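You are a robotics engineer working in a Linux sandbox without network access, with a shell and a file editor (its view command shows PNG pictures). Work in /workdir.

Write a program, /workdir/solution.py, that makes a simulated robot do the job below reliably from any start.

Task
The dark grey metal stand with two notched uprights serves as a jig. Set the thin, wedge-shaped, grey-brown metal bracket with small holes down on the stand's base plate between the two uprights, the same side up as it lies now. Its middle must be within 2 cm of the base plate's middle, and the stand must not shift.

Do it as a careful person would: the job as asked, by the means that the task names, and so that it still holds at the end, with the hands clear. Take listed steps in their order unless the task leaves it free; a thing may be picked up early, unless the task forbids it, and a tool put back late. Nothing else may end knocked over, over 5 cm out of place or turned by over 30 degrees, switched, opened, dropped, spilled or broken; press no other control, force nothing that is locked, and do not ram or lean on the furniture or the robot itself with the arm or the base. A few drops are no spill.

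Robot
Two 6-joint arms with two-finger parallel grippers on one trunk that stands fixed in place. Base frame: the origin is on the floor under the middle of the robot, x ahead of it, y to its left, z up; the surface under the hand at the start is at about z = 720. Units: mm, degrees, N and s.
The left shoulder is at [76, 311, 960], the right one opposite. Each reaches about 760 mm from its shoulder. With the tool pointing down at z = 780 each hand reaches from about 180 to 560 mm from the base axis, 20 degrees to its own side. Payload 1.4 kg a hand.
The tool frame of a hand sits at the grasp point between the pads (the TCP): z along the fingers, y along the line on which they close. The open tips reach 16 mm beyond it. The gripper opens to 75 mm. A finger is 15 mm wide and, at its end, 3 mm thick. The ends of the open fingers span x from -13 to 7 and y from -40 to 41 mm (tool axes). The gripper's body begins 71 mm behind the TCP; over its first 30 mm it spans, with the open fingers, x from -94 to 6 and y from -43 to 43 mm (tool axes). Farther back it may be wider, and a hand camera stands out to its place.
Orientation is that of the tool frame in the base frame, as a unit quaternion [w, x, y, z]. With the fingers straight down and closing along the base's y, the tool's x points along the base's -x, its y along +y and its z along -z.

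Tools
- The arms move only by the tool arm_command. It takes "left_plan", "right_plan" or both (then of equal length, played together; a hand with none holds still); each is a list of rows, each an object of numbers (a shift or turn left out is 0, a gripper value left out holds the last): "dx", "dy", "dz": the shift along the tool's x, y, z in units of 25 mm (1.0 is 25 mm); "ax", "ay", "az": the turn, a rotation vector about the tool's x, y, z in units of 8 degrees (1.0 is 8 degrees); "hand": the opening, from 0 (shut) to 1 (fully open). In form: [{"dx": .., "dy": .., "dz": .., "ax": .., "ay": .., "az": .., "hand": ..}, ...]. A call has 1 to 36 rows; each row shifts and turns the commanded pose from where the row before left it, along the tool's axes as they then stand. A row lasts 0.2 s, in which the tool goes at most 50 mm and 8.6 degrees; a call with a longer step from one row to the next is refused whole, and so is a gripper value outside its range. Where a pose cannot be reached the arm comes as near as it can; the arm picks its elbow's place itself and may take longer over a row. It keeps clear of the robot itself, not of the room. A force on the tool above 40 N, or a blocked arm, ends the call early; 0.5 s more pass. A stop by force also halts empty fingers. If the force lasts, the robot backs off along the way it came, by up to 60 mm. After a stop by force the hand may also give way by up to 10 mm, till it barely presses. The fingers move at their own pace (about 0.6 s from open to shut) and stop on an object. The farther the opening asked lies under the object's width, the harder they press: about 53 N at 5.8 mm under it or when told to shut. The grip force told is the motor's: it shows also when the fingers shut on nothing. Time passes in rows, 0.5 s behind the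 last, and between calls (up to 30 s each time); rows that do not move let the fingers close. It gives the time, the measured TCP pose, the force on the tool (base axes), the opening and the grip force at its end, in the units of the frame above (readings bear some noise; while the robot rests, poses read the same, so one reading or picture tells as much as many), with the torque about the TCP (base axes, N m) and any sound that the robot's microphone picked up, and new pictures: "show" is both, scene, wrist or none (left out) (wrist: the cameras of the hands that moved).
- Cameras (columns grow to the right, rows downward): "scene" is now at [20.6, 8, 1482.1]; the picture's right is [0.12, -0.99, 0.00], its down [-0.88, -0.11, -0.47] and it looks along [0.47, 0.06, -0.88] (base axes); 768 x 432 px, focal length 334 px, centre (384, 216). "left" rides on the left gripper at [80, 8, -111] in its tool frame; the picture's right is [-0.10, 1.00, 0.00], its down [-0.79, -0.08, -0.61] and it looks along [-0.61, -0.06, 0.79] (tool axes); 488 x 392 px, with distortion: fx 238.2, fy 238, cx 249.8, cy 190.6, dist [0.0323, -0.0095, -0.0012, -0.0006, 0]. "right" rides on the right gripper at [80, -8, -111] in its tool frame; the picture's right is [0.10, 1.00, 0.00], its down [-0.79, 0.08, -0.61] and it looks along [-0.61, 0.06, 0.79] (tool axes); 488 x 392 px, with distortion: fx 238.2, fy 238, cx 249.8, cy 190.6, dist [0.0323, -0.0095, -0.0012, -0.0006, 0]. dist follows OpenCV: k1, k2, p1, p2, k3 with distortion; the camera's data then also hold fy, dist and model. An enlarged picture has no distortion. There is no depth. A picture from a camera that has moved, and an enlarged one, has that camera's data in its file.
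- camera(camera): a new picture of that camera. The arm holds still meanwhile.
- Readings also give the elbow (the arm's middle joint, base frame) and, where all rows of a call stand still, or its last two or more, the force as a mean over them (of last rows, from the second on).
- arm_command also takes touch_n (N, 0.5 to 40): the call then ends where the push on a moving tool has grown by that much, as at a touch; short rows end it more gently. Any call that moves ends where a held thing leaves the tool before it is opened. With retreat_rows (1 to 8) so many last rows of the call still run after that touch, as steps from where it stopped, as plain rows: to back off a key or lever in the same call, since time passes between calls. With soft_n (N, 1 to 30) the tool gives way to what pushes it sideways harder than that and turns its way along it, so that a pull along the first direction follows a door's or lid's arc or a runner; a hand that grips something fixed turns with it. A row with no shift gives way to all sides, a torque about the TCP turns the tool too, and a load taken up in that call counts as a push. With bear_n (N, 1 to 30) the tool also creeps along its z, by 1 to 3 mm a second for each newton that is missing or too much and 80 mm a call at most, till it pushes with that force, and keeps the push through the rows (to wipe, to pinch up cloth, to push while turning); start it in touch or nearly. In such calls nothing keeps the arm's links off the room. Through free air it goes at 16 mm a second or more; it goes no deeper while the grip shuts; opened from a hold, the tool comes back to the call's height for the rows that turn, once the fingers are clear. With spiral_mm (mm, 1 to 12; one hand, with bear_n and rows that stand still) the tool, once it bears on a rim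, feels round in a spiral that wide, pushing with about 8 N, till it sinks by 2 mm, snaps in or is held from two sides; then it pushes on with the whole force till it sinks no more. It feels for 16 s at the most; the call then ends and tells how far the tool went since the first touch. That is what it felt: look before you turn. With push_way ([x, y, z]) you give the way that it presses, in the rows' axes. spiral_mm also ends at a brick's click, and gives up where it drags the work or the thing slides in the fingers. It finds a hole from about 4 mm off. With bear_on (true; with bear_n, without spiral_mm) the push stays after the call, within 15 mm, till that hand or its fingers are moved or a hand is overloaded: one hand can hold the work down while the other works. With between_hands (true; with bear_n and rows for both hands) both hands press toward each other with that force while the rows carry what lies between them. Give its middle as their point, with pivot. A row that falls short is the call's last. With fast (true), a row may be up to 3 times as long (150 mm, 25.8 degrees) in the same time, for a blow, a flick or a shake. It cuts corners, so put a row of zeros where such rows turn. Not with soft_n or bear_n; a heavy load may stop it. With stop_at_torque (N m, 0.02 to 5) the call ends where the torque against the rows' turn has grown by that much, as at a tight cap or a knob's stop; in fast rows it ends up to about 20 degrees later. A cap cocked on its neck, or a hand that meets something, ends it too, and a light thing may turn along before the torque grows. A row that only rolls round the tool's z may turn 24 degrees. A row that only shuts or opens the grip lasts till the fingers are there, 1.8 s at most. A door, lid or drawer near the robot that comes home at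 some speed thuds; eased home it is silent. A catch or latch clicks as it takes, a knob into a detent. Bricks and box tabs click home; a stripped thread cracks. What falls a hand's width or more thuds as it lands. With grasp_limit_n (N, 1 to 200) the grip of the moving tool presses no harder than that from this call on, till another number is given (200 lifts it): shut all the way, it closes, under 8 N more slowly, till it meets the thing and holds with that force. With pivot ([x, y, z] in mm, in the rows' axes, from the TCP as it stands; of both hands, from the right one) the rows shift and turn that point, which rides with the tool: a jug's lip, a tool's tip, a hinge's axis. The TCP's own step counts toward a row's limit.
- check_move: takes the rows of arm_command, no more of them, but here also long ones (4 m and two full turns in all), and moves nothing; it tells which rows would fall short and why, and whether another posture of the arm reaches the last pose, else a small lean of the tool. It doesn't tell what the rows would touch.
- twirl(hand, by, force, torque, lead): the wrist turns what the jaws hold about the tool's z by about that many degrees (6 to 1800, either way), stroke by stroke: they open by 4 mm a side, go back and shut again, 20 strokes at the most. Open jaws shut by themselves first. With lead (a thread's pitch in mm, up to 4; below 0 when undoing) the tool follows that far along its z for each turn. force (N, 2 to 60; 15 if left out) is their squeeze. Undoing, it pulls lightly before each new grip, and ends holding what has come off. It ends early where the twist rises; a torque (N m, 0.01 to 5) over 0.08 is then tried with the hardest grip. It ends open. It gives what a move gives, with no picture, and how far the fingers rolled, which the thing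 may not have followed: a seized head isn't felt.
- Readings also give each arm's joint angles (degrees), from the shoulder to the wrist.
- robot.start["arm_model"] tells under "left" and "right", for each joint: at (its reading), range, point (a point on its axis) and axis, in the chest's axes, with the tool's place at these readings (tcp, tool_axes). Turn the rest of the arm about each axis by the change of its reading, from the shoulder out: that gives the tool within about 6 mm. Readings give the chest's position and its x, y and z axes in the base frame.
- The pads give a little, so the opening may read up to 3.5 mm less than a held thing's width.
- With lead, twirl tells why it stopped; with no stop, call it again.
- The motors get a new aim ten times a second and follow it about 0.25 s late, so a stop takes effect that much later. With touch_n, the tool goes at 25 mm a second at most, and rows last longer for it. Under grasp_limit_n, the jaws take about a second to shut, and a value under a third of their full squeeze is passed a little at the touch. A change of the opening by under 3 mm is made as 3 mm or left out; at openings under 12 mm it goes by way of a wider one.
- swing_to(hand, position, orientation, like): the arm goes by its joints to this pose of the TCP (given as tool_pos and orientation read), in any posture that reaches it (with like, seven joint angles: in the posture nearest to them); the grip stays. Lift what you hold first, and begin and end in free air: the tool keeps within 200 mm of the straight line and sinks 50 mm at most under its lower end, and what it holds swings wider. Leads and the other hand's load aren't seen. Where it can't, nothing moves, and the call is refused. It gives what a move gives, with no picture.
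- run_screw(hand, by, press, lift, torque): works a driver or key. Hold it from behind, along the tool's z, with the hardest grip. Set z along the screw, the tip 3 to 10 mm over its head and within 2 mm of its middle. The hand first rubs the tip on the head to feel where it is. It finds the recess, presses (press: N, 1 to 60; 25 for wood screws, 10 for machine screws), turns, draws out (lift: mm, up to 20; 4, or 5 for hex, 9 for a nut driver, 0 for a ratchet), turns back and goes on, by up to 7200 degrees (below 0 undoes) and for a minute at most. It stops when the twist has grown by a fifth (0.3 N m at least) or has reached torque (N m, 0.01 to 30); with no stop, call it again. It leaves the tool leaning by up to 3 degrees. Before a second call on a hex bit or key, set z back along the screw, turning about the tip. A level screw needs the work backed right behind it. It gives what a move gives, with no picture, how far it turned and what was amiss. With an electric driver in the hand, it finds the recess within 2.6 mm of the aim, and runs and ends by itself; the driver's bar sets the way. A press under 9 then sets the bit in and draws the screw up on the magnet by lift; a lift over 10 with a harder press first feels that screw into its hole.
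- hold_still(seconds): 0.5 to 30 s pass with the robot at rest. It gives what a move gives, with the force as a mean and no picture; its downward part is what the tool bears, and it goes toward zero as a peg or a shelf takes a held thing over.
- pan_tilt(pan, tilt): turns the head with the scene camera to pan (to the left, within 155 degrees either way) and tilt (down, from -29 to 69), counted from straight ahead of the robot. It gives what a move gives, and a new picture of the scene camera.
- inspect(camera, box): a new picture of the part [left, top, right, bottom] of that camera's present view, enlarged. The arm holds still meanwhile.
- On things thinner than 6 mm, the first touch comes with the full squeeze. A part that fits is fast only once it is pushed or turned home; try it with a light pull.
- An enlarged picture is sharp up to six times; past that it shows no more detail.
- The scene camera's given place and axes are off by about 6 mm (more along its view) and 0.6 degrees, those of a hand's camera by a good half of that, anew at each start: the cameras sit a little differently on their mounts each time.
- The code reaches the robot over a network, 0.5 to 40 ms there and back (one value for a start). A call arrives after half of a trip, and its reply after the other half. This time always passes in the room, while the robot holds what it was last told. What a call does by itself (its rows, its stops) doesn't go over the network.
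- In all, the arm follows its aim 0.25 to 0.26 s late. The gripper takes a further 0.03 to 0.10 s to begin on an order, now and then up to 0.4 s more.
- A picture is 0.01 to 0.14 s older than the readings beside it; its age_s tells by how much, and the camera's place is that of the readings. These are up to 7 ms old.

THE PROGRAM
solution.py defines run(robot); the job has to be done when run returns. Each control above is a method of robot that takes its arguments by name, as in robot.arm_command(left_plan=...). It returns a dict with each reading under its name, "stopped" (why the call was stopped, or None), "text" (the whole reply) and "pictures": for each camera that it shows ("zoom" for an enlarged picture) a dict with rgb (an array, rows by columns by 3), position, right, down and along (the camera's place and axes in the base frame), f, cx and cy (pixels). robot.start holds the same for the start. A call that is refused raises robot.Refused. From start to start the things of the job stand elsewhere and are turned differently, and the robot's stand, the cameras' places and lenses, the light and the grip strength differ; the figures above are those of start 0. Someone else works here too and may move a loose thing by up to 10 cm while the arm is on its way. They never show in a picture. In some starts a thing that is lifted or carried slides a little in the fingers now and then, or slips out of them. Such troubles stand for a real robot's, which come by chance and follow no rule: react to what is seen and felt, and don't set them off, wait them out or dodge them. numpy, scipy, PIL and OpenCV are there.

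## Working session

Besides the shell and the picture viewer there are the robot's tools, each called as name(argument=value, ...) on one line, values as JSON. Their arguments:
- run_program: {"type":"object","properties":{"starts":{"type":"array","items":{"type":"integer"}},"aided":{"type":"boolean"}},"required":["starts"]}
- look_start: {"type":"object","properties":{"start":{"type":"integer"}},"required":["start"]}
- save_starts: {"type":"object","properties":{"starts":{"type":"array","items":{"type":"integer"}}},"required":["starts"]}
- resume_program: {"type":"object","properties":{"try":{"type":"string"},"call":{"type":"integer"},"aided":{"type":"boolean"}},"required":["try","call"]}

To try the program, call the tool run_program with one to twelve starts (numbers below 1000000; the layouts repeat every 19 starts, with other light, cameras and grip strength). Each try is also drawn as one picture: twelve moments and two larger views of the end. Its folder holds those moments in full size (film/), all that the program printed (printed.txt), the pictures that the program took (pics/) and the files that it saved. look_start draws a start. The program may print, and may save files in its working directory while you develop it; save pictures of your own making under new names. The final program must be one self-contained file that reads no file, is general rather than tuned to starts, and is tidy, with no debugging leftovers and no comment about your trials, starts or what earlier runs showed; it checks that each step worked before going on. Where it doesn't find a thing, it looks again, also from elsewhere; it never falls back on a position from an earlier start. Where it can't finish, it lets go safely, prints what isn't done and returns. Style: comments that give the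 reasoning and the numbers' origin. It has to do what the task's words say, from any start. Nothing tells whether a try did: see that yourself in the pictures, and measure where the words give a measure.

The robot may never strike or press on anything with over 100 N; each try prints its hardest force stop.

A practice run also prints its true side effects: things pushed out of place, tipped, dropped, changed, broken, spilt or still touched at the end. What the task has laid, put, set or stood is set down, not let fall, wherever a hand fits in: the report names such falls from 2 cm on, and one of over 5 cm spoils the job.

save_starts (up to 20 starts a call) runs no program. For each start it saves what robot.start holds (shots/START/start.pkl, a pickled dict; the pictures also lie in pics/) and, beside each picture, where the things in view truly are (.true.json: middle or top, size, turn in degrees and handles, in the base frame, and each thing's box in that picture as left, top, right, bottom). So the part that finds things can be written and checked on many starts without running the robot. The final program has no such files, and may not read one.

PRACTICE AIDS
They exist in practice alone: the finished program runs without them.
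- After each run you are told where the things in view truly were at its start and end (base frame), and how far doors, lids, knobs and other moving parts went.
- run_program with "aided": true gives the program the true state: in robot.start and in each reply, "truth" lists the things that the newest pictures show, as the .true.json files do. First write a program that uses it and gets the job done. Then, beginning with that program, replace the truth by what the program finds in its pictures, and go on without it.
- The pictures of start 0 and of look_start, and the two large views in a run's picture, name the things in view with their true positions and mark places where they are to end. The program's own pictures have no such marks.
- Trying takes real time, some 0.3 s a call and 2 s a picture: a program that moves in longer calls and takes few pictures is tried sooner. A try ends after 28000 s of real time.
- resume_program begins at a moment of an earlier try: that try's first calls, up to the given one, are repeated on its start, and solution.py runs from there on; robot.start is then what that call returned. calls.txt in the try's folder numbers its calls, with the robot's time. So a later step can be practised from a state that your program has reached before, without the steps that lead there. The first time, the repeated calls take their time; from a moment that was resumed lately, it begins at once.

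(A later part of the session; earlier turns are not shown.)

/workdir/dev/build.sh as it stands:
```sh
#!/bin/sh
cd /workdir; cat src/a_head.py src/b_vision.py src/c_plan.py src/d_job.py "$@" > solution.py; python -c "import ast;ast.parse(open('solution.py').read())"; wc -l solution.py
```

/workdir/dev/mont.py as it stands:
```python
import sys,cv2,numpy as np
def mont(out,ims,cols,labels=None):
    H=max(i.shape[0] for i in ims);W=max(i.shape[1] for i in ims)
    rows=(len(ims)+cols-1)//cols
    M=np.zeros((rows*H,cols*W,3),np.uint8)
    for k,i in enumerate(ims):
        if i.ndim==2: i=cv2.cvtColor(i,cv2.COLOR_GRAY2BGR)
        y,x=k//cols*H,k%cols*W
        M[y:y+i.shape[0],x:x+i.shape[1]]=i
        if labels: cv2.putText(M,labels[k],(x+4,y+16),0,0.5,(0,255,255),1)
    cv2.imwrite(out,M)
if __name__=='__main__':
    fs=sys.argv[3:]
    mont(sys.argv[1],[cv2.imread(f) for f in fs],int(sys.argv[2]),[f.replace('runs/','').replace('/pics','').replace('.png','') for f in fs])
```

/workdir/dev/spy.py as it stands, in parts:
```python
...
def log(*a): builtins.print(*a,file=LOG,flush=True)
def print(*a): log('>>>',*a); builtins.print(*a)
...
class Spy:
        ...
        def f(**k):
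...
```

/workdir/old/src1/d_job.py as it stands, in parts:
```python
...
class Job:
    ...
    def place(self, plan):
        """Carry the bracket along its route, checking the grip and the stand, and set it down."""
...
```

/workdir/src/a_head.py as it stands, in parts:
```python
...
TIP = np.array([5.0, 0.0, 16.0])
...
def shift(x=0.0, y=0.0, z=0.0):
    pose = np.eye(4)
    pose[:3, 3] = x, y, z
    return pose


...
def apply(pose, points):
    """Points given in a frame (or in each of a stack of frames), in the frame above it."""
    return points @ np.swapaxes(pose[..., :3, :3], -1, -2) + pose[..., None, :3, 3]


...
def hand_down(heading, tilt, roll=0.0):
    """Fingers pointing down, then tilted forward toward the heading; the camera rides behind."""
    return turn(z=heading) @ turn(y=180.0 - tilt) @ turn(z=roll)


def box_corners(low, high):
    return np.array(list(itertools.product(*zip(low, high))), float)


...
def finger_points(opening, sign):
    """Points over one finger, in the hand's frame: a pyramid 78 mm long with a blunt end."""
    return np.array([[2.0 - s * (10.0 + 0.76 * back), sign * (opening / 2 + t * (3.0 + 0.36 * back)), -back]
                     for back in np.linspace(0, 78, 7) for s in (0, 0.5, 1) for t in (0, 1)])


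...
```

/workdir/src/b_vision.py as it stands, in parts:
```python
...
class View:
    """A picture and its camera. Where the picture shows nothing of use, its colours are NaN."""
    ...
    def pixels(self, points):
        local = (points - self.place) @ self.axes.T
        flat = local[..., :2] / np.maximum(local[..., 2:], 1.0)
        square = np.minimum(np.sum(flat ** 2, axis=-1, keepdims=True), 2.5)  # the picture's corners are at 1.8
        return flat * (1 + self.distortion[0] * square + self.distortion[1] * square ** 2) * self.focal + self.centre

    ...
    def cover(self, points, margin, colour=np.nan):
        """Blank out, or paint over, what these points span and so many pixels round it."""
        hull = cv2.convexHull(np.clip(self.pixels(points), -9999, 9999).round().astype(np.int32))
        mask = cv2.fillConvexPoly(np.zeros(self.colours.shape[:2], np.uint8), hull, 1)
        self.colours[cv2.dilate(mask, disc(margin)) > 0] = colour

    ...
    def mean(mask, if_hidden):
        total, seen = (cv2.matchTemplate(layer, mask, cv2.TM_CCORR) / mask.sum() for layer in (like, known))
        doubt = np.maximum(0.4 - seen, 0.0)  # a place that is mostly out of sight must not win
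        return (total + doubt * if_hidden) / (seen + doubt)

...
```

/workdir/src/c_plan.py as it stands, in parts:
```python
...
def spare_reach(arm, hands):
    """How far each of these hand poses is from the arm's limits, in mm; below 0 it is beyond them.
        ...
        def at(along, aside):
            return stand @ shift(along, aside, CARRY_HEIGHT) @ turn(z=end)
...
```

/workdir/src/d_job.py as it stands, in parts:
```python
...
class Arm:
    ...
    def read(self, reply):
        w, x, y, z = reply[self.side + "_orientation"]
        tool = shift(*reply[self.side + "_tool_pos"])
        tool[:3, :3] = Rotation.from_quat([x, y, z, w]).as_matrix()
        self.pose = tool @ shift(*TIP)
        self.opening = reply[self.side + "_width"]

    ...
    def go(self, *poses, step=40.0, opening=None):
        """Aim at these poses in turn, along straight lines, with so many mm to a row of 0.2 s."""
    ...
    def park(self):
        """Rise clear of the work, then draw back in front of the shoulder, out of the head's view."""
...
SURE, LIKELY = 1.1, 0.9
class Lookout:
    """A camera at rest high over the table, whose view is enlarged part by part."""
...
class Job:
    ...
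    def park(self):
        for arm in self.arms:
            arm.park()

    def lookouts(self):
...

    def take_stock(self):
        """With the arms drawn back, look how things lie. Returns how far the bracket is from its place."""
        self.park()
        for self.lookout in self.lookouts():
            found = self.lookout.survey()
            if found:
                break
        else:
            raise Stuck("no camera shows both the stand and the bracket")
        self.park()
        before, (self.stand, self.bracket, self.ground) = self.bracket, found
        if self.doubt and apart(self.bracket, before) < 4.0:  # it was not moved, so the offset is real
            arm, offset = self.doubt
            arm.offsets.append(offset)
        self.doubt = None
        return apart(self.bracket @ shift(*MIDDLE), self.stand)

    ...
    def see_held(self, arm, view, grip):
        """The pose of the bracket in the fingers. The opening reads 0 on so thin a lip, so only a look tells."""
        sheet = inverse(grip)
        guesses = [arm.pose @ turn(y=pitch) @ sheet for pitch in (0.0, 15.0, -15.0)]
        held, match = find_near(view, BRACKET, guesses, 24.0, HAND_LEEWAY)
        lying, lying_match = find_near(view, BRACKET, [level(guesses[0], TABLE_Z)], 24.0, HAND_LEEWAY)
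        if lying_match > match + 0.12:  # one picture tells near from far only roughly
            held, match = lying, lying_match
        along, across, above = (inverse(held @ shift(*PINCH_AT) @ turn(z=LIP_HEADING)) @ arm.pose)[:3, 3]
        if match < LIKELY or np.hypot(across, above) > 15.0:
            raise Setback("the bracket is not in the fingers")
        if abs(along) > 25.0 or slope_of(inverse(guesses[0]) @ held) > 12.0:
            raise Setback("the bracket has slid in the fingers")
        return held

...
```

```bash
cd /workdir && for s in 2001 43 61; do echo == $s; grep -v "see \|bared" runs/013_start$s/log.txt | cut -c1-170; done
```

```text
== 2001
  1.1 left 3 [265.4, 341.2, 985.2] [1.7, 0.6, 1.0] 75.0 
  2.7 right 5 [264.8, -340.1, 985.2] [3.3, 1.0, 0.5] 75.0 
SURVEY scene [519.4 101.5 720. ] -135 [ 468.5 -194.2] -135 rel [-244.6 -173.8] 
PLAN ('Pinch', ('right', 35, -18), [array([519., 101.]), array([ 405., -130.]), array([ 469., -194.])])
>>> pinch no 1
  8.1 right 13 [491.3, 71.1, 875.7] [-7.3, -8.7, 0.0] 26.6 
  9.3 right 3 [504.9, 79.7, 830.2] [-8.9, -8.1, -0.4] 26.6 
  10.9 right 4 [537.1, 86.3, 768.3] [-2.1, -1.8, 0.7] 26.6 
  11.8 right 2 [538.7, 86.0, 750.2] [3.9, 4.7, 0.8] 26.6 
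  13.2 right 4 [540.4, 86.4, 736.8] [5.2, 5.0, 1.3] 26.6 
  14.0 right 1 [540.6, 86.7, 735.8] [2.4, 2.2, 1.7] 26.6 
    offset [ 8.8 -8.4 -4.5] miss [-4.8  1.1 -2.9]
  14.8 right 1 [537.2, 83.6, 737.3] [9.2, 8.9, -2.4] 26.6 
  16.3 right 4 [536.4, 83.7, 736.9] [5.6, 5.8, 0.4] 0.0 
  17.7 right 4 [533.4, 81.2, 756.9] [7.8, 7.7, -2.6] 0.0 
    held ('1.70', [3.0, 6.0, 5.0]) ('1.68', [-3.0, 5.0, 10.0])
  21.0 right 13 [419.8, -149.6, 763.5] [3.5, 2.3, -1.1] 0.0 
    held ('1.58', [0.0, 5.0, 6.0]) ('1.49', [-7.0, 4.0, 12.0])
  23.2 right 7 [487.2, -211.9, 775.4] [-4.5, 0.6, 1.7] 0.0 
    held ('1.26', [8.0, 5.0, -3.0]) ('1.27', [-28.0, 5.0, 38.0])
  24.1 right 1 [488.3, -208.8, 775.8] [-4.0, -2.1, 1.7] 0.0 
    held ('1.23', [7.0, 4.0, -2.0]) ('1.26', [-28.0, 4.0, 38.0])
  25.0 right 1 [486.8, -202.2, 775.9] [1.3, -0.1, 1.3] 0.0 
    held ('1.39', [7.0, 5.0, -1.0]) ('1.24', [-28.0, 4.0, 38.0])
  27.2 right 7 [485.9, -202.0, 744.5] [-0.8, -0.8, 1.8] 0.0 
  27.9 right 1 [486.4, -201.9, 741.9] [-0.8, -0.5, 1.7] 0.0 
  28.6 right 1 [489.3, -201.8, 741.0] [-1.1, -0.2, 4.3] 0.0 
  29.4 right 1 [489.3, -201.6, 741.1] [-2.2, -0.1, 2.2] 0.0 
  30.9 right 4 [489.5, -201.9, 741.2] [-0.2, 0.7, 2.6] 14.1 
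  33.0 right 8 [453.0, -219.8, 867.1] [0.7, 0.8, -2.5] 14.1 
  35.1 right 7 [262.7, -338.3, 982.8] [2.4, -0.7, -0.8] 14.1 
SURVEY scene [ 472.8 -188.2  728. ] -134 [ 468.7 -194.8] -135 rel [-7.6 -1.8] 
>>> Done: the bracket lies on the base plate, 11 mm from its middle.
== 43
  1.6 left 5 [266.6, 341.3, 984.7] [3.7, -1.1, 1.4] 75.2 
  3.3 right 6 [264.0, -339.9, 981.5] [-1.8, 1.2, -2.2] 75.2 
SURVEY scene [515.2  95.  720. ] -135 [ 479.4 -118.3] -135 rel [-176.5 -125. ] 
PLAN ('Pinch', ('right', 35, -18), [array([515.,  95.]), array([416., -55.]), array([ 479., -118.])])
>>> pinch no 1
  8.8 right 13 [487.2, 65.1, 877.9] [3.3, 3.6, 2.0] 27.2 
  9.9 right 3 [500.1, 72.9, 830.9] [-6.8, -5.0, 0.6] 27.2 
>>> Looking again: the bracket lies 17 mm from where it was thought to be.
  11.1 right 3 [495.2, 69.2, 861.2] [-0.2, 0.5, -1.7] 27.2 
  14.2 right 13 [263.8, -337.7, 982.9] [-1.7, 2.5, -3.9] 27.2 
SURVEY scene [515.   94.7 720. ] -135 [ 479.3 -118.6] -135 rel [-176.5 -125. ] 
PLAN ('Pinch', ('right', 35, -18), [array([515.,  95.]), array([415., -55.]), array([ 479., -119.])])
>>> pinch no 2
  19.0 right 12 [487.1, 46.2, 868.5] [-5.4, -6.6, -0.5] 27.2 
  20.1 right 3 [502.0, 55.5, 823.3] [-8.2, -6.5, 1.4] 27.2 
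  21.5 right 4 [526.2, 72.1, 762.2] [-11.3, -8.8, 2.2] 27.2 
  22.4 right 2 [528.9, 70.9, 745.3] [-1.4, -0.3, 1.6] 27.2 
  23.6 right 3 [527.5, 69.3, 732.4] [-8.0, -6.9, 2.9] 27.2 
  24.3 right 1 [529.6, 71.6, 731.9] [-5.9, -5.0, 3.5] 27.2 
    offset [  2.5 -16.5  -9.9] miss [-2.3 -2.3  0.3]
  25.9 right 4 [530.5, 72.4, 732.3] [-4.9, -4.9, 4.2] 0.0 
  27.6 right 6 [524.2, 67.6, 757.8] [5.2, 5.3, -2.2] 0.0 
    held ('1.59', [2.0, -1.0, 2.0]) ('1.48', [-12.0, -4.0, 12.0])
  29.3 right 5 [468.5, -14.0, 759.8] [4.6, 5.5, -2.1] 0.0 
  31.2 right 4 [467.4, -14.5, 758.8] [-1.8, -0.9, -0.3] 12.8 
  32.7 right 4 [467.4, -14.5, 758.7] [-1.2, -0.8, 0.5] 0.0 
>>> dropped at [471.7 -12.4 742.6]
  34.2 right 5 [426.5, -78.8, 762.7] [5.6, 3.7, -4.2] 0.0 
    held ('0.97', [20.0, -9.0, -2.0]) ('0.92', [-36.0, -33.0, 13.0])
  36.1 right 6 [428.6, -78.4, 741.8] [-0.8, 0.4, 2.6] 0.0 
  36.8 right 1 [428.5, -78.4, 738.3] [-0.5, 0.9, 1.7] 0.0 
  37.6 right 1 [426.3, -79.7, 734.7] [-0.2, 0.7, 1.8] 0.0 
  38.3 right 1 [425.8, -79.7, 729.3] [-1.4, 0.4, 2.0] 0.0 
  39.0 right 1 [425.8, -79.9, 728.4] [-2.7, -2.1, 5.6] 0.0 
  39.7 right 1 [425.8, -79.8, 728.5] [-1.7, -0.4, 2.2] 0.0 
  41.2 right 4 [424.2, -76.4, 729.0] [-3.1, -0.6, 2.6] 14.0 
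>>> Looking again: the bracket has slid in the fingers.
  43.5 right 9 [385.2, -99.1, 866.2] [0.9, -0.7, -4.1] 14.0 
  45.6 right 8 [263.3, -339.5, 984.5] [-3.2, 1.8, -2.6] 14.0 
SURVEY scene [454.2  14.1 720. ] -133 [ 479.6 -118.1] -135 rel [ -76.  -111.2] 
PLAN ('Pinch', ('right', 20, -18), [array([454.,  14.]), array([416., -55.]), array([ 480., -118.])])
>>> pinch no 3
  50.0 right 10 [430.8, -30.8, 867.0] [-6.0, -5.2, 0.3] 27.2 
  51.1 right 3 [445.9, -21.2, 822.6] [-7.4, -5.8, -0.3] 27.2 
  52.6 right 4 [465.8, -6.8, 763.7] [-8.6, -6.4, 2.0] 27.2 
  53.5 right 2 [468.1, -6.9, 743.2] [-6.3, -3.9, 2.4] 27.2 
  54.5 right 2 [469.2, -7.1, 735.4] [-3.6, -2.0, 1.3] 27.2 
  55.2 right 1 [469.0, -6.8, 735.1] [-4.9, -3.5, 3.5] 27.2 
    offset [  0.1 -15.2  -8.6] miss [-2.3 -0.3  0.7]
  56.7 right 4 [471.7, -5.5, 735.3] [-4.8, -4.0, 2.2] 0.0 
  58.2 right 5 [467.4, -8.3, 762.2] [4.9, 4.0, -2.7] 0.0 
    held ('1.80', [4.0, -0.0, 0.0]) ('1.64', [-0.0, -2.0, 9.0])
  59.7 right 4 [426.9, -76.5, 765.2] [3.8, 3.8, -2.9] 0.0 
    held ('1.74', [3.0, -1.0, 1.0]) ('1.56', [-1.0, -2.0, 11.0])
  61.8 right 7 [494.2, -141.3, 779.4] [-5.5, -1.8, 1.2] 0.0 
    held ('1.56', [6.0, -0.0, -6.0]) ('1.37', [-13.0, -4.0, 43.0])
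  62.6 right 1 [494.2, -138.8, 778.1] [-3.1, -1.7, 0.3] 0.0 
    held ('1.58', [6.0, -1.0, -2.0]) ('1.39', [-12.0, -4.0, 42.0])
  63.5 right 1 [492.3, -134.4, 778.1] [1.2, -0.3, 0.3] 0.0 
    held ('1.67', [7.0, -0.0, -6.0]) ('1.39', [-12.0, -4.0, 42.0])
  65.6 right 7 [492.6, -134.1, 747.5] [-0.3, -0.3, 1.7] 0.0 
  66.3 right 1 [493.1, -133.9, 744.6] [0.0, -0.5, 2.5] 0.0 
  67.0 right 1 [493.4, -133.9, 743.5] [0.7, 0.8, 2.8] 0.0 
  67.8 right 1 [493.5, -133.9, 743.7] [0.7, 0.4, 1.9] 0.0 
  69.3 right 4 [492.6, -134.2, 742.9] [1.6, 0.2, 1.7] 14.0 
  71.4 right 8 [460.5, -151.4, 868.2] [6.7, 3.4, 0.2] 14.0 
  73.5 right 8 [264.4, -339.3, 982.9] [1.5, 1.6, -2.5] 14.0 
SURVEY scene [ 482.1 -115.9  728. ] -136 [ 479.5 -117.9] -135 rel [-3.3  0.5] 
>>> Done: the bracket lies on the base plate, 6 mm from its middle.
== 61
  1.1 left 3 [267.9, 341.2, 985.5] [3.0, 2.6, 2.0] 75.0 
  2.5 right 4 [266.2, -338.0, 987.0] [1.0, 0.6, 0.6] 75.0 
SURVEY scene [481.8  -2.8 720. ] -135 [ 313.6 -152.2] -135 rel [-224.5   14. ] 
PLAN ('Pinch', ('right', 20, -18), [array([482.,  -3.]), array([536., -56.]), array([ 378., -216.]), array([ 314., -152.])])
>>> pinch no 1
  7.2 right 10 [455.8, -31.7, 875.8] [-7.7, -6.2, -0.9] 27.4 
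  8.3 right 3 [471.1, -22.0, 831.1] [-6.6, -4.6, 0.0] 27.4 
>>> Looking again: the bracket lies 15 mm from where it was thought to be.
  9.5 right 3 [465.9, -25.0, 862.8] [0.4, 0.6, -2.0] 27.4 
  12.1 right 10 [266.0, -338.9, 984.8] [4.9, 0.9, 1.8] 27.4 
SURVEY scene [481.7  -3.1 720. ] -135 [ 313.6 -152.6] -135 rel [-224.5   14.1] 
PLAN ('Pinch', ('right', 20, -18), [array([482.,  -3.]), array([536., -57.]), array([ 377., -216.]), array([ 314., -153.])])
>>> pinch no 2
  16.6 right 10 [470.4, -36.2, 871.5] [-6.7, -5.1, -1.5] 27.4 
  17.7 right 3 [486.1, -26.5, 827.3] [-7.3, -5.0, 0.4] 27.4 
  19.2 right 4 [509.0, -12.8, 768.3] [-6.1, -4.6, 1.8] 27.4 
  20.1 right 2 [512.2, -12.1, 752.4] [3.1, 2.0, 2.2] 27.4 
  21.5 right 4 [507.8, -14.8, 736.7] [-5.2, -3.5, 2.6] 27.4 
  22.2 right 1 [507.9, -14.8, 736.5] [-5.8, -2.4, 4.2] 27.4 
    offset [14.2 -4.  -4. ] miss [ 0.9 -0.8 -1.1]
  23.8 right 4 [510.3, -12.9, 736.6] [-3.1, -2.0, 2.6] 0.0 
  25.5 right 6 [506.1, -14.9, 763.3] [10.1, 6.2, -1.9] 0.0 
    held ('1.77', [-0.0, 2.0, 0.0]) ('1.60', [-7.0, 1.0, 11.0])
  27.8 right 8 [507.7, -120.2, 765.7] [7.2, 3.4, -2.5] 0.0 
  29.7 right 4 [506.9, -119.8, 765.5] [-2.0, 0.2, 0.2] 12.9 
  31.2 right 4 [506.7, -119.8, 765.4] [-3.2, -0.1, -0.6] 0.0 
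>>> dropped at [ 507.1 -119.7  748.6]
  33.6 right 9 [403.2, -225.6, 769.7] [5.1, 1.7, -1.1] 0.0 
    held ('0.42', [-27.0, 1.0, -1.0]) ('0.01', [-22.0, -3.0, 32.0])
  35.7 right 7 [407.5, -225.4, 745.7] [1.1, 0.6, 2.0] 0.0 
  36.4 right 1 [403.3, -226.2, 740.4] [-0.7, 0.4, 1.8] 0.0 
  37.1 right 1 [404.1, -225.9, 737.0] [0.7, -0.5, 1.4] 0.0 
  37.9 right 1 [404.0, -225.9, 733.4] [-0.2, -0.7, 3.0] 0.0 
  38.6 right 1 [404.1, -226.2, 733.2] [-1.2, -0.3, 7.4] 0.0 
  39.3 right 1 [404.1, -226.1, 733.5] [2.1, -0.4, 2.8] 0.0 
  41.3 right 4 [404.4, -226.1, 733.7] [0.8, 0.5, -0.1] 13.9 
>>> Looking again: the bracket is not in the fingers.
  43.4 right 8 [364.0, -245.3, 867.9] [0.0, 0.9, -3.0] 13.9 
  44.9 right 5 [265.9, -337.6, 983.3] [-3.3, 0.8, -4.0] 13.9 
SURVEY scene [ 482.2 -109.6  720. ] -135 [ 313.6 -152.4] -135 rel [-149.2   89.6] 
PLAN ('Pinch', ('right', 20, -18), [array([ 482., -110.]), array([ 483., -110.]), array([ 377., -216.]), array([ 314., -152.])])
>>> pinch no 3
  49.1 right 8 [469.5, -142.8, 871.3] [-0.2, -2.4, -0.1] 27.0 
  50.2 right 3 [486.0, -134.2, 827.5] [-7.3, -2.0, 1.1] 27.0 
  51.7 right 4 [508.4, -120.6, 766.4] [-8.6, -4.1, 1.7] 27.0 
  52.6 right 2 [509.4, -117.9, 745.1] [-5.8, -2.5, 0.8] 27.0 
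  53.8 right 3 [509.0, -118.8, 736.7] [-3.9, -1.0, 2.7] 27.0 
  54.5 right 1 [509.8, -119.3, 735.6] [-3.0, -1.8, 2.7] 27.0 
    offset [13.5 -2.4 -5.8] miss [-1.7 -0.3  0.5]
  56.1 right 4 [512.7, -118.2, 735.9] [-2.8, -1.2, 2.8] 0.0 
  57.6 right 5 [506.8, -120.4, 764.8] [9.5, 3.1, -3.0] 0.0 
    held ('1.76', [6.0, 2.0, 0.0]) ('1.49', [-6.0, 0.0, 28.0])
  60.1 right 9 [401.9, -224.9, 769.4] [5.3, 2.4, -3.1] 0.0 
    held ('1.75', [5.0, 2.0, 1.0]) ('1.40', [-8.0, 0.0, 33.0])
  62.0 right 6 [339.7, -164.8, 771.1] [3.8, 1.4, -1.7] 0.0 
    held ('1.69', [7.0, 3.0, -2.0]) ('1.48', [-8.0, 0.0, 35.0])
  62.9 right 1 [340.8, -159.0, 773.0] [-1.7, -2.9, 0.0] 0.0 
    held ('1.65', [7.0, 3.0, -2.0]) ('1.48', [-9.0, 0.0, 37.0])
  64.8 right 6 [344.8, -156.9, 748.9] [1.3, -0.6, 1.7] 0.0 
  65.5 right 1 [341.9, -158.2, 744.8] [1.7, -0.9, 1.9] 0.0 
  66.3 right 1 [342.0, -158.3, 743.4] [0.1, -0.6, 3.0] 0.0 
  67.0 right 1 [342.0, -158.2, 743.6] [2.2, 0.8, -0.3] 0.0 
  68.5 right 4 [341.6, -158.4, 743.5] [-0.3, -0.7, 1.1] 13.9 
  70.6 right 8 [305.4, -177.2, 868.8] [-0.2, -0.5, -3.7] 13.9 
  72.4 right 6 [262.7, -337.4, 985.7] [-3.6, 1.0, -2.3] 13.9 
SURVEY scene [ 314.5 -150.8  728. ] -135 [ 313.6 -152.4] -135 rel [-1.8 -0.5] 
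>>> Done: the bracket lies on the base plate, 5 mm from its middle.
```

```bash
cd /workdir && python - <<'E'
p='src/d_job.py'; s=open(p).read()
s=s.replace("if match < LIKELY or np.hypot(across, above) > 15.0:","if match < SURE or np.hypot(across, above) > 15.0:")
open(p,'w').write(s)
E
cat > dev/fault2.py <<'E'

# ==== practice-only fault injection: the head camera is of no use
_lo=Job.lookouts
def lookouts(j):
    for arm in j.arms:
        j.park()
        arm.go(shift(370.0, 130.0 * arm.sign, 960.0) @ hand_down(-30.0 * arm.sign, -5.0))
        yield Lookout(j.robot, arm.side, j.robot.camera(camera=arm.side))
Job.lookouts=lookouts
E
dev/build.sh dev/spy.py dev/fault2.py
```

```text
1006 solution.py
```

run_program(starts=[2001,56,58,60])

```text
start 2001: the program ran to its end; ended at 11 s after 13 calls; force stops 0; side effects: none; picture: runs/014_start2001/film.png
truly, at the start (base frame, mm): bent shield plate middle [523.0, 100.0, 722.0], turned -135.0 degrees; soldering iron rest middle [473.0, -196.0, 753.0], turned -45.0 degrees; red meter probe middle [457.0, -378.0, 727.0], turned -135.0 degrees; blue solder sucker middle [595.0, -218.0, 730.0], turned -135.0 degrees; black meter probe middle [485.0, -406.0, 727.0], turned -135.0 degrees
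truly, at the end (base frame, mm): bent shield plate middle [523.0, 100.0, 722.0], turned -135.0 degrees; soldering iron rest middle [473.0, -196.0, 753.0], turned -45.0 degrees; red meter probe middle [457.0, -378.0, 727.0], turned -135.0 degrees; black meter probe middle [485.0, -406.0, 727.0], turned -135.0 degrees; solder sucker plunger middle [518.0, -295.0, 730.0], slid to -0.0 (shut 0.0, open 36.0); red test lead middle [509.0, -472.0, 725.0]; solder sucker release button middle [554.0, -259.0, 743.0], slid to -0.0 (shut 0.0, open 3.0); black test lead middle [545.0, -489.0, 724.0]; blue solder sucker middle [595.0, -218.0, 730.0], turned -135.0 degrees
truly, parts that move: solder sucker release button slides from 0 (shut) to 3 (open) mm: -0 at the start, -0 to -0 on the way, -0 at the end; solder sucker plunger slides from 0 (shut) to 36 (open) mm: -0 at the start, -0 to -0 on the way, -0 at the end; multimeter dial turns from 0 (shut) to 180 (open) degrees: 0 at the start, 0 to 0 on the way, 0 at the end
Not done: the bracket is not on the middle of the base plate; no camera shows both the stand and the bracket.

start 56: the program ran to its end; ended at 74 s after 78 calls; force stops 0; side effects: none; picture: runs/014_start56/film.png
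truly, at the start (base frame, mm): bent shield plate middle [600.0, 72.0, 722.0], turned -135.0 degrees; soldering iron rest middle [533.0, -130.0, 753.0], turned -45.0 degrees; solder sucker plunger middle [553.0, -331.0, 730.0], slid to -0.0 (shut 0.0, open 36.0); blue solder sucker middle [631.0, -253.0, 730.0], turned -135.0 degrees; red meter probe middle [493.0, -413.0, 727.0], turned -135.0 degrees
truly, at the end (base frame, mm): bent shield plate middle [533.0, -126.0, 730.0], turned -137.0 degrees; soldering iron rest middle [533.0, -130.0, 753.0], turned -45.0 degrees; red meter probe middle [493.0, -413.0, 727.0], turned -135.0 degrees; black meter probe middle [521.0, -441.0, 727.0], turned -135.0 degrees; solder sucker plunger middle [553.0, -331.0, 730.0], slid to -0.0 (shut 0.0, open 36.0); red test lead middle [544.0, -507.0, 725.0]
truly, parts that move: solder sucker plunger slides from 0 (shut) to 36 (open) mm: -0 at the start, -0 to -0 on the way, -0 at the end; solder sucker release button slides from 0 (shut) to 3 (open) mm: -0 at the start, -0 to -0 on the way, -0 at the end; red strip switch turns from -12 (shut) to 12 (open) degrees: -12 at the start, -12 to -12 on the way, -12 at the end; multimeter dial turns from 0 (shut) to 180 (open) degrees: 0 at the start, 0 to 0 on the way, 0 at the end
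Not done: the bracket is not on the middle of the base plate; no camera shows both the stand and the bracket.

start 58: the program ran to its end; ended at 110 s after 112 calls; force stops 0; side effects: none; picture: runs/014_start58/film.png
truly, at the start (base frame, mm): bent shield plate middle [657.0, 114.0, 722.0], turned -135.0 degrees; soldering iron rest middle [361.0, -144.0, 753.0], turned -45.0 degrees; solder sucker release button middle [518.0, -295.0, 743.0], slid to -0.0 (shut 0.0, open 3.0); solder sucker plunger middle [482.0, -331.0, 730.0], slid to -0.0 (shut 0.0, open 36.0); blue solder sucker middle [560.0, -253.0, 730.0], turned -135.0 degrees; red meter probe middle [422.0, -413.0, 727.0], turned -135.0 degrees; small flux brush middle [655.0, -132.0, 724.0], turned -133.0 degrees; black meter probe middle [450.0, -441.0, 727.0], turned -135.0 degrees; block battery middle [644.0, -276.0, 744.0], turned -125.0 degrees; flux tin lid middle [693.0, -170.0, 739.0], turned -135.0 degrees; tin of flux paste middle [693.0, -170.0, 730.0], turned -135.0 degrees
truly, at the end (base frame, mm): bent shield plate middle [354.0, -142.0, 730.0], turned -133.0 degrees; soldering iron rest middle [361.0, -144.0, 753.0], turned -45.0 degrees; red meter probe middle [422.0, -413.0, 727.0], turned -135.0 degrees; black meter probe middle [450.0, -441.0, 727.0], turned -135.0 degrees; solder sucker plunger middle [482.0, -331.0, 730.0], slid to -0.0 (shut 0.0, open 36.0); red test lead middle [473.0, -507.0, 725.0]; blue solder sucker middle [560.0, -253.0, 730.0], turned -135.0 degrees; black test lead middle [509.0, -524.0, 724.0]; multimeter dial middle [643.0, -402.0, 757.0], turned to 0.0 degrees (shut 0.0, open 180.0)
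truly, parts that move: solder sucker release button slides from 0 (shut) to 3 (open) mm: -0 at the start, -0 to -0 on the way, -0 at the end; solder sucker plunger slides from 0 (shut) to 36 (open) mm: -0 at the start, -0 to -0 on the way, -0 at the end; multimeter dial turns from 0 (shut) to 180 (open) degrees: 0 at the start, 0 to 0 on the way, 0 at the end; red strip switch turns from -12 (shut) to 12 (open) degrees: -12 at the start, -12 to -12 on the way, -12 at the end
Done: the bracket lies on the base plate, 6 mm from its middle.

start 60: the program ran to its end; ended at 87 s after 92 calls; force stops 0; side effects: none; picture: runs/014_start60/film.png
truly, at the start (base frame, mm): bent shield plate middle [596.0, 111.0, 722.0], turned -135.0 degrees; soldering iron rest middle [598.0, -93.0, 753.0], turned -45.0 degrees; solder sucker plunger middle [589.0, -295.0, 730.0], slid to -0.0 (shut 0.0, open 36.0); red meter probe middle [528.0, -377.0, 727.0], turned -135.0 degrees; blue solder sucker middle [666.0, -218.0, 730.0], turned -135.0 degrees; black meter probe middle [556.0, -406.0, 727.0], turned -135.0 degrees
truly, at the end (base frame, mm): bent shield plate middle [595.0, -96.0, 730.0], turned -136.0 degrees; soldering iron rest middle [598.0, -93.0, 753.0], turned -45.0 degrees; red meter probe middle [528.0, -377.0, 727.0], turned -135.0 degrees; black meter probe middle [556.0, -406.0, 727.0], turned -135.0 degrees; solder sucker plunger middle [589.0, -295.0, 730.0], slid to -0.0 (shut 0.0, open 36.0); red test lead middle [580.0, -472.0, 725.0]
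truly, parts that move: solder sucker plunger slides from 0 (shut) to 36 (open) mm: -0 at the start, -0 to -0 on the way, -0 at the end; solder sucker release button slides from 0 (shut) to 3 (open) mm: -0 at the start, -0 to -0 on the way, -0 at the end; multimeter dial turns from 0 (shut) to 180 (open) degrees: 0 at the start, 0 to 0 on the way, 0 at the end
Looking again: the bracket lies 16 mm from where it was thought to be.
Not done: the bracket is not on the middle of the base plate; no camera shows both the stand and the bracket.
```

```bash
cd /workdir && for s in 2001 56 60; do echo == $s; grep  "see .* plate\|SURVEY\|>>>\|PLAN" -A1 runs/014_start$s/log.txt | grep -v "^--\|^  [0-9]" | cut -c1-150 | tail -12; done; ls runs/014_start2001/pics runs/014_start56/pics | grep -v json | tr '\n' ' '
```

```text
== 2001
    see 0 plate 1 match 0.85 [ 153.3 -172.   721.1] 72 vs guess [-10.3  -0.5   1.1] [ 0.1 -0.5 -0.4]
    see 1 plate 1 match 0.49 [243.1 141.  718.4] -89 vs guess [ 3.1  1.  -1.6] [ 0.2  0.3 -0.8]
    see 2 plate 1 match 1.52 [ 464.7 -209.9  712.3] -135 vs guess [-0.6  3.3 -7.7] [-2.7 -1.3  0.9]
>>> Not done: the bracket is not on the middle of the base plate; no camera shows both the stand and the bracket.
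== 56
    see 8 plate 1 match 1.04 [ 509.7 -101.2  725.7] -136 vs guess [-3.1 -3.7  5.7] [-7.1 -1.2 -0.5]
    see 9 plate 1 match 0.84 [ 160.9 -179.7  720.8] 76 vs guess [-8.1  1.8  0.8] [ 0.  -0.4 -3.8]
    see 10 plate 1 match 0.48 [228.5 150.  719.8] 89 vs guess [ 1.4  3.8 -0.2] [-0.  -0.4  9.1]
    see 11 plate 1 match 1.34 [ 523.1 -128.2  717.1] -134 vs guess [-0.6  0.9 -2.9] [-2.5 -0.8  1.7]
    see 12 bracket 1 match 1.83 [493.6 -35.7 720. ] -135 vs guess [ 0.1 -0.5  0. ] [0. 0. 1.]
SURVEY right [493.6 -35.7 720. ] -135 [ 538.  -136.2] -134 rel [ -41. -102.] 
PLAN ('Pinch', ('right', 30, -18), [array([494., -36.]), array([474., -73.]), array([ 538., -136.])])
    see 23 plate 1 match 0.85 [ 160.2 -178.3  719.9] 76 vs guess [-4.9  3.  -0.1] [ 0.  -0.2 -3.8]
    see 24 plate 1 match 0.43 [227.1 151.3 720.3] -91 vs guess [ 1.  -2.8  0.3] [-0.  -0.   5.4]
    see 25 plate 1 match 1.06 [ 524.5 -129.2  715.3] 45 vs guess [ 3.6 -2.8 -4.7] [ 1.4  1.4 -2.6]
    see 26 plate 1 match 0.37 [ 233.5 -136.8  720.3] -88 vs guess [-1.1  1.5  0.3] [-0.1  0.1 -0.2]
>>> Not done: the bracket is not on the middle of the base plate; no camera shows both the stand and the bracket.
== 60
SURVEY right [610.7 106.9 720. ] -136 [606.8 -97.4] -137 rel [-142.8 -146.2] 
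PLAN ('Slide', ('left', 35, -62), array([ -40, -100]))
    see 12 plate 1 match 0.51 [252.6 135.3 719.7] 89 vs guess [-2.7 -0.7 -0.3] [ 0.  -0.1  1.4]
    see 13 plate 1 match 0.73 [ 149.1 -138.4  718. ] 169 vs guess [ 0.7  2.5 -2. ] [-0.3 -0.4 -6.9]
    see 14 plate 1 match 1.21 [ 592.7 -112.2  712.2] -137 vs guess [-1.9  4.8 -7.8] [ 0.2 -3.1 -0.7]
    see 15 bracket 1 match 1.81 [575.4  18.1 720. ] -137 vs guess [-1.1  0.8  0. ] [ 0.  0. -1.]
SURVEY right [575.4  18.1 720. ] -137 [606.8 -97.3] -137 rel [ -56.3 -105.5] 
PLAN ('Pinch', ('right', 35, -18), [array([575.,  18.]), array([545., -32.]), array([607., -97.])])
    see 26 plate 1 match 0.47 [253.3 134.7 720. ] 90 vs guess [-1.3 -1.3  0. ] [ 0.  -0.   1.5]
    see 27 plate 1 match 0.71 [ 149.2 -140.3  717.8] 169 vs guess [ 0.6  2.4 -2.2] [-0.5 -1.3 -6.7]
    see 28 plate 1 match 0.49 [ 238.7 -151.3  720.6] 89 vs guess [ 2.8 -2.6  0.6] [ 0.1 -0.3  1.4]
>>> Not done: the bracket is not on the middle of the base plate; no camera shows both the stand and the bracket.
runs/014_start2001/pics: 000_left.png 000_right.png 000_scene.png 004_left.png 005_zoom.png 006_zoom.png 007_zoom.png 011_right.png 012_zoom.png 013_zoom.png  runs/014_start56/pics: 000_left.png 000_right.png 000_scene.png 005_left.png 006_zoom.png 007_zoom.png 008_zoom.png 009_zoom.png 012_right.png 013_zoom.png 014_zoom.png 015_zoom.png 020_left.png 024_left.png 028_left.png 036_left.png 037_zoom.png 038_zoom.png 039_zoom.png 040_zoom.png 044_right.png 045_zoom.png 046_zoom.png 047_zoom.png 052_right.png 055_right.png 059_right.png 062_right.png 064_right.png 067_right.png 079_left.png 080_zoom.png 081_zoom.png 082_zoom.png 086_right.png 087_zoom.png 088_zoom.png 089_zoom.png 
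```

```bash
cd /workdir && P=runs/014_start2001/pics; Q=runs/014_start56/pics; python - <<E
import cv2,sys
sys.path.insert(0,'dev')
from mont import mont
fs=['$P/004_left.png','$P/005_zoom.png','$P/011_right.png','$P/012_zoom.png','$Q/079_left.png','$Q/086_right.png','$Q/087_zoom.png','$Q/088_zoom.png']
mont('/tmp/m.png',[cv2.imread(f) for f in fs],4,[f[9:] for f in fs])
E
```

```text
(no output)
```

View /tmp/m.png

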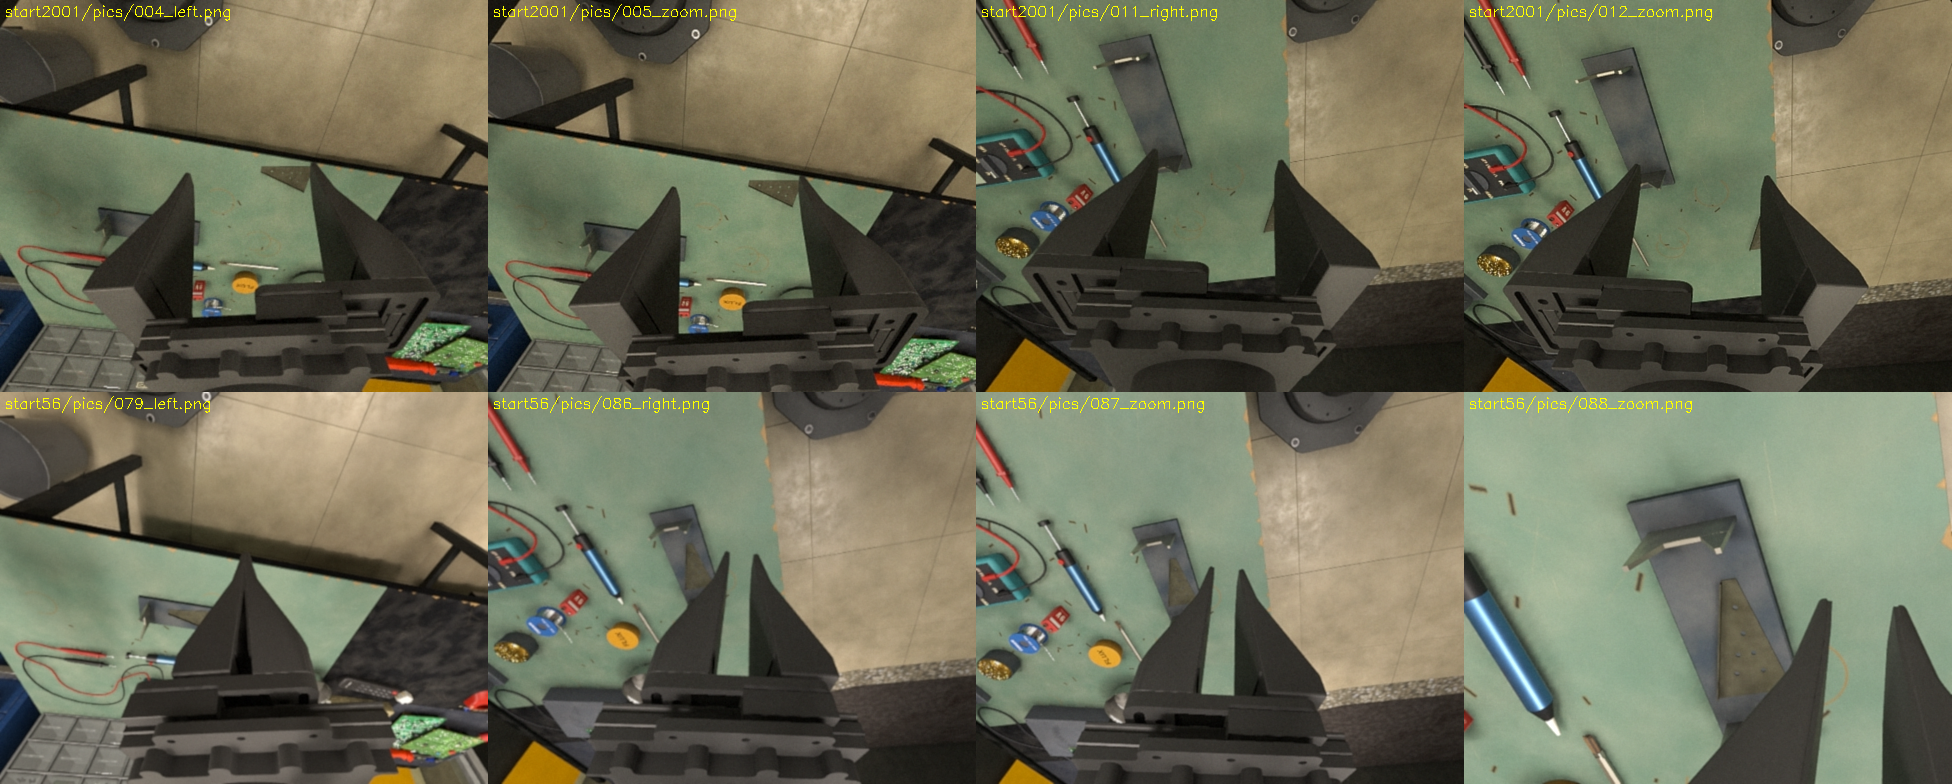

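```bash
cd /workdir && cat > dev/cover.py <<'E'
exec(open('dev/data.py').read())
exec(open('src/c_plan.py').read())
import json
class A:
    def __init__(s,sign): s.sign=sign
    def offset(s): return np.zeros(3)
def view_at(hand,sign):
    tool=hand@shift(*-TIP); R=tool[:3,:3]
    pic=dict(position=apply(tool,np.array([[80,8*sign,-111.]]))[0],right=R@[-.1*sign,1,0],down=R@[-.79,-.08*sign,-.61],along=R@[-.61,-.06*sign,.79],f=238.,cx=249.8,cy=190.6,dist=np.array([.0323,-.0095,0,0,0]),rgb=np.full((392,488,3),100,np.uint8))
    v=View(pic); v.colours[:]=0
    for s in(1,-1): v.cover(apply(hand,finger_points(0,s)),6)
    v.cover(apply(hand,box_corners((-99,-75,-87),(1,75,-78))),6)
    v.colours[300:]=np.nan
    return v
G=np.array([[x,y,720.] for x in range(280,721,20) for y in range(-280,281,20)])
res=[]
for sign in(-1,):
  for x,y,z,h,t in itertools.product((260,320,380,440),(0,80,160,240),(960,1020,1080,1140),(0,15,30,45),(10,20,30,40)):
    hand=shift(x,y*sign,z)@hand_down(-h*sign,t)
    if spare_reach(A(sign),hand[None])[0]<20: continue
    v=view_at(hand,sign)
    vis=np.isfinite(v.at(v.pixels(G)[None])[0,:,0])
    res.append((vis.mean(),x,y,z,h,t,v.place.round().tolist()))
res.sort(reverse=True)
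for r in res[:25]: print(r)
print([r for r in res if r[3]==1020][:5]); print([r for r in res if r[3]==1080][:5])
E
python dev/cover.py
```

```text
(np.float64(0.9445277361319341), 260, 240, 960, 30, 40, [144.0, -316.0, 1009.0])
(np.float64(0.9280359820089955), 260, 240, 1080, 30, 30, [153.0, -311.0, 1152.0])
(np.float64(0.9280359820089955), 260, 240, 1020, 15, 30, [138.0, -281.0, 1092.0])
(np.float64(0.9235382308845578), 260, 240, 1020, 30, 30, [153.0, -311.0, 1092.0])
(np.float64(0.9130434782608695), 260, 160, 1020, 15, 30, [138.0, -201.0, 1092.0])
(np.float64(0.9070464767616192), 260, 80, 1020, 0, 20, [146.0, -88.0, 1114.0])
(np.float64(0.9055472263868066), 320, 240, 1020, 30, 30, [213.0, -311.0, 1092.0])
(np.float64(0.904047976011994), 260, 240, 960, 45, 40, [167.0, -344.0, 1009.0])
(np.float64(0.904047976011994), 260, 240, 960, 15, 30, [138.0, -281.0, 1032.0])
(np.float64(0.904047976011994), 260, 160, 960, 15, 30, [138.0, -201.0, 1032.0])
(np.float64(0.9025487256371814), 260, 240, 1080, 15, 30, [138.0, -281.0, 1152.0])
(np.float64(0.9010494752623688), 320, 240, 960, 30, 30, [213.0, -311.0, 1032.0])
(np.float64(0.8995502248875562), 260, 240, 1020, 15, 20, [152.0, -277.0, 1114.0])
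(np.float64(0.8995502248875562), 260, 0, 1020, 0, 20, [146.0, -8.0, 1114.0])
(np.float64(0.8920539730134932), 260, 160, 1020, 15, 20, [152.0, -197.0, 1114.0])
(np.float64(0.8920539730134932), 260, 160, 1020, 0, 20, [146.0, -168.0, 1114.0])
(np.float64(0.889055472263868), 260, 240, 1020, 30, 40, [144.0, -316.0, 1069.0])
(np.float64(0.889055472263868), 260, 160, 960, 30, 40, [144.0, -236.0, 1009.0])
(np.float64(0.8845577211394303), 260, 0, 960, 0, 30, [132.0, -8.0, 1032.0])
(np.float64(0.8830584707646177), 260, 240, 960, 30, 30, [153.0, -311.0, 1032.0])
(np.float64(0.8830584707646177), 260, 240, 960, 15, 40, [128.0, -284.0, 1009.0])
(np.float64(0.881559220389805), 320, 240, 960, 45, 40, [227.0, -344.0, 1009.0])
(np.float64(0.8800599700149925), 260, 80, 960, 15, 30, [138.0, -121.0, 1032.0])
(np.float64(0.8785607196401799), 320, 240, 960, 30, 40, [204.0, -316.0, 1009.0])
(np.float64(0.8785607196401799), 260, 240, 1080, 45, 30, [175.0, -336.0, 1152.0])
[(np.float64(0.9280359820089955), 260, 240, 1020, 15, 30, [138.0, -281.0, 1092.0]), (np.float64(0.9235382308845578), 260, 240, 1020, 30, 30, [153.0, -311.0, 1092.0]), (np.float64(0.9130434782608695), 260, 160, 1020, 15, 30, [138.0, -201.0, 1092.0]), (np.float64(0.9070464767616192), 260, 80, 1020, 0, 20, [146.0, -88.0, 1114.0]), (np.float64(0.9055472263868066), 320, 240, 1020, 30, 30, [213.0, -311.0, 1092.0])]
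[(np.float64(0.9280359820089955), 260, 240, 1080, 30, 30, [153.0, -311.0, 1152.0]), (np.float64(0.9025487256371814), 260, 240, 1080, 15, 30, [138.0, -281.0, 1152.0]), (np.float64(0.8785607196401799), 260, 240, 1080, 45, 30, [175.0, -336.0, 1152.0]), (np.float64(0.8695652173913043), 260, 160, 1080, 15, 30, [138.0, -201.0, 1152.0]), (np.float64(0.8680659670164917), 260, 160, 1080, 30, 30, [153.0, -231.0, 1152.0])]
```

```bash
cd /workdir && python - <<'E'
p='src/d_job.py'; s=open(p).read()
old=s[s.index("        for arm in self.arms:\n            self.park()\n            arm.go(shift(370.0"):s.index("    def take_stock")]
new='''        # Tilted forward, a hand's camera sees the work area above its shut fingers in the picture.
        for (x, y, tilt), arm in itertools.product(((380.0, 100.0, 20.0), (300.0, 240.0, 30.0)), self.arms):
            self.park()
            arm.go(shift(x, y * arm.sign, 1020.0) @ hand_down(-25.0 * arm.sign, tilt), opening=0.0)
            yield Lookout(self.robot, arm.side, self.robot.camera(camera=arm.side))

'''
s=s.replace(old,new); open(p,'w').write(s)
E
cat > dev/fault2.py <<'E'

# ==== practice-only fault injection: the head camera is of no use
_lo=Job.lookouts
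def lookouts(j):
    for l in _lo(j):
        if l.camera!='scene': log('>>> lookout',l.camera); yield l
Job.lookouts=lookouts
E
dev/build.sh dev/spy.py dev/fault2.py
```

```text
1005 solution.py
```

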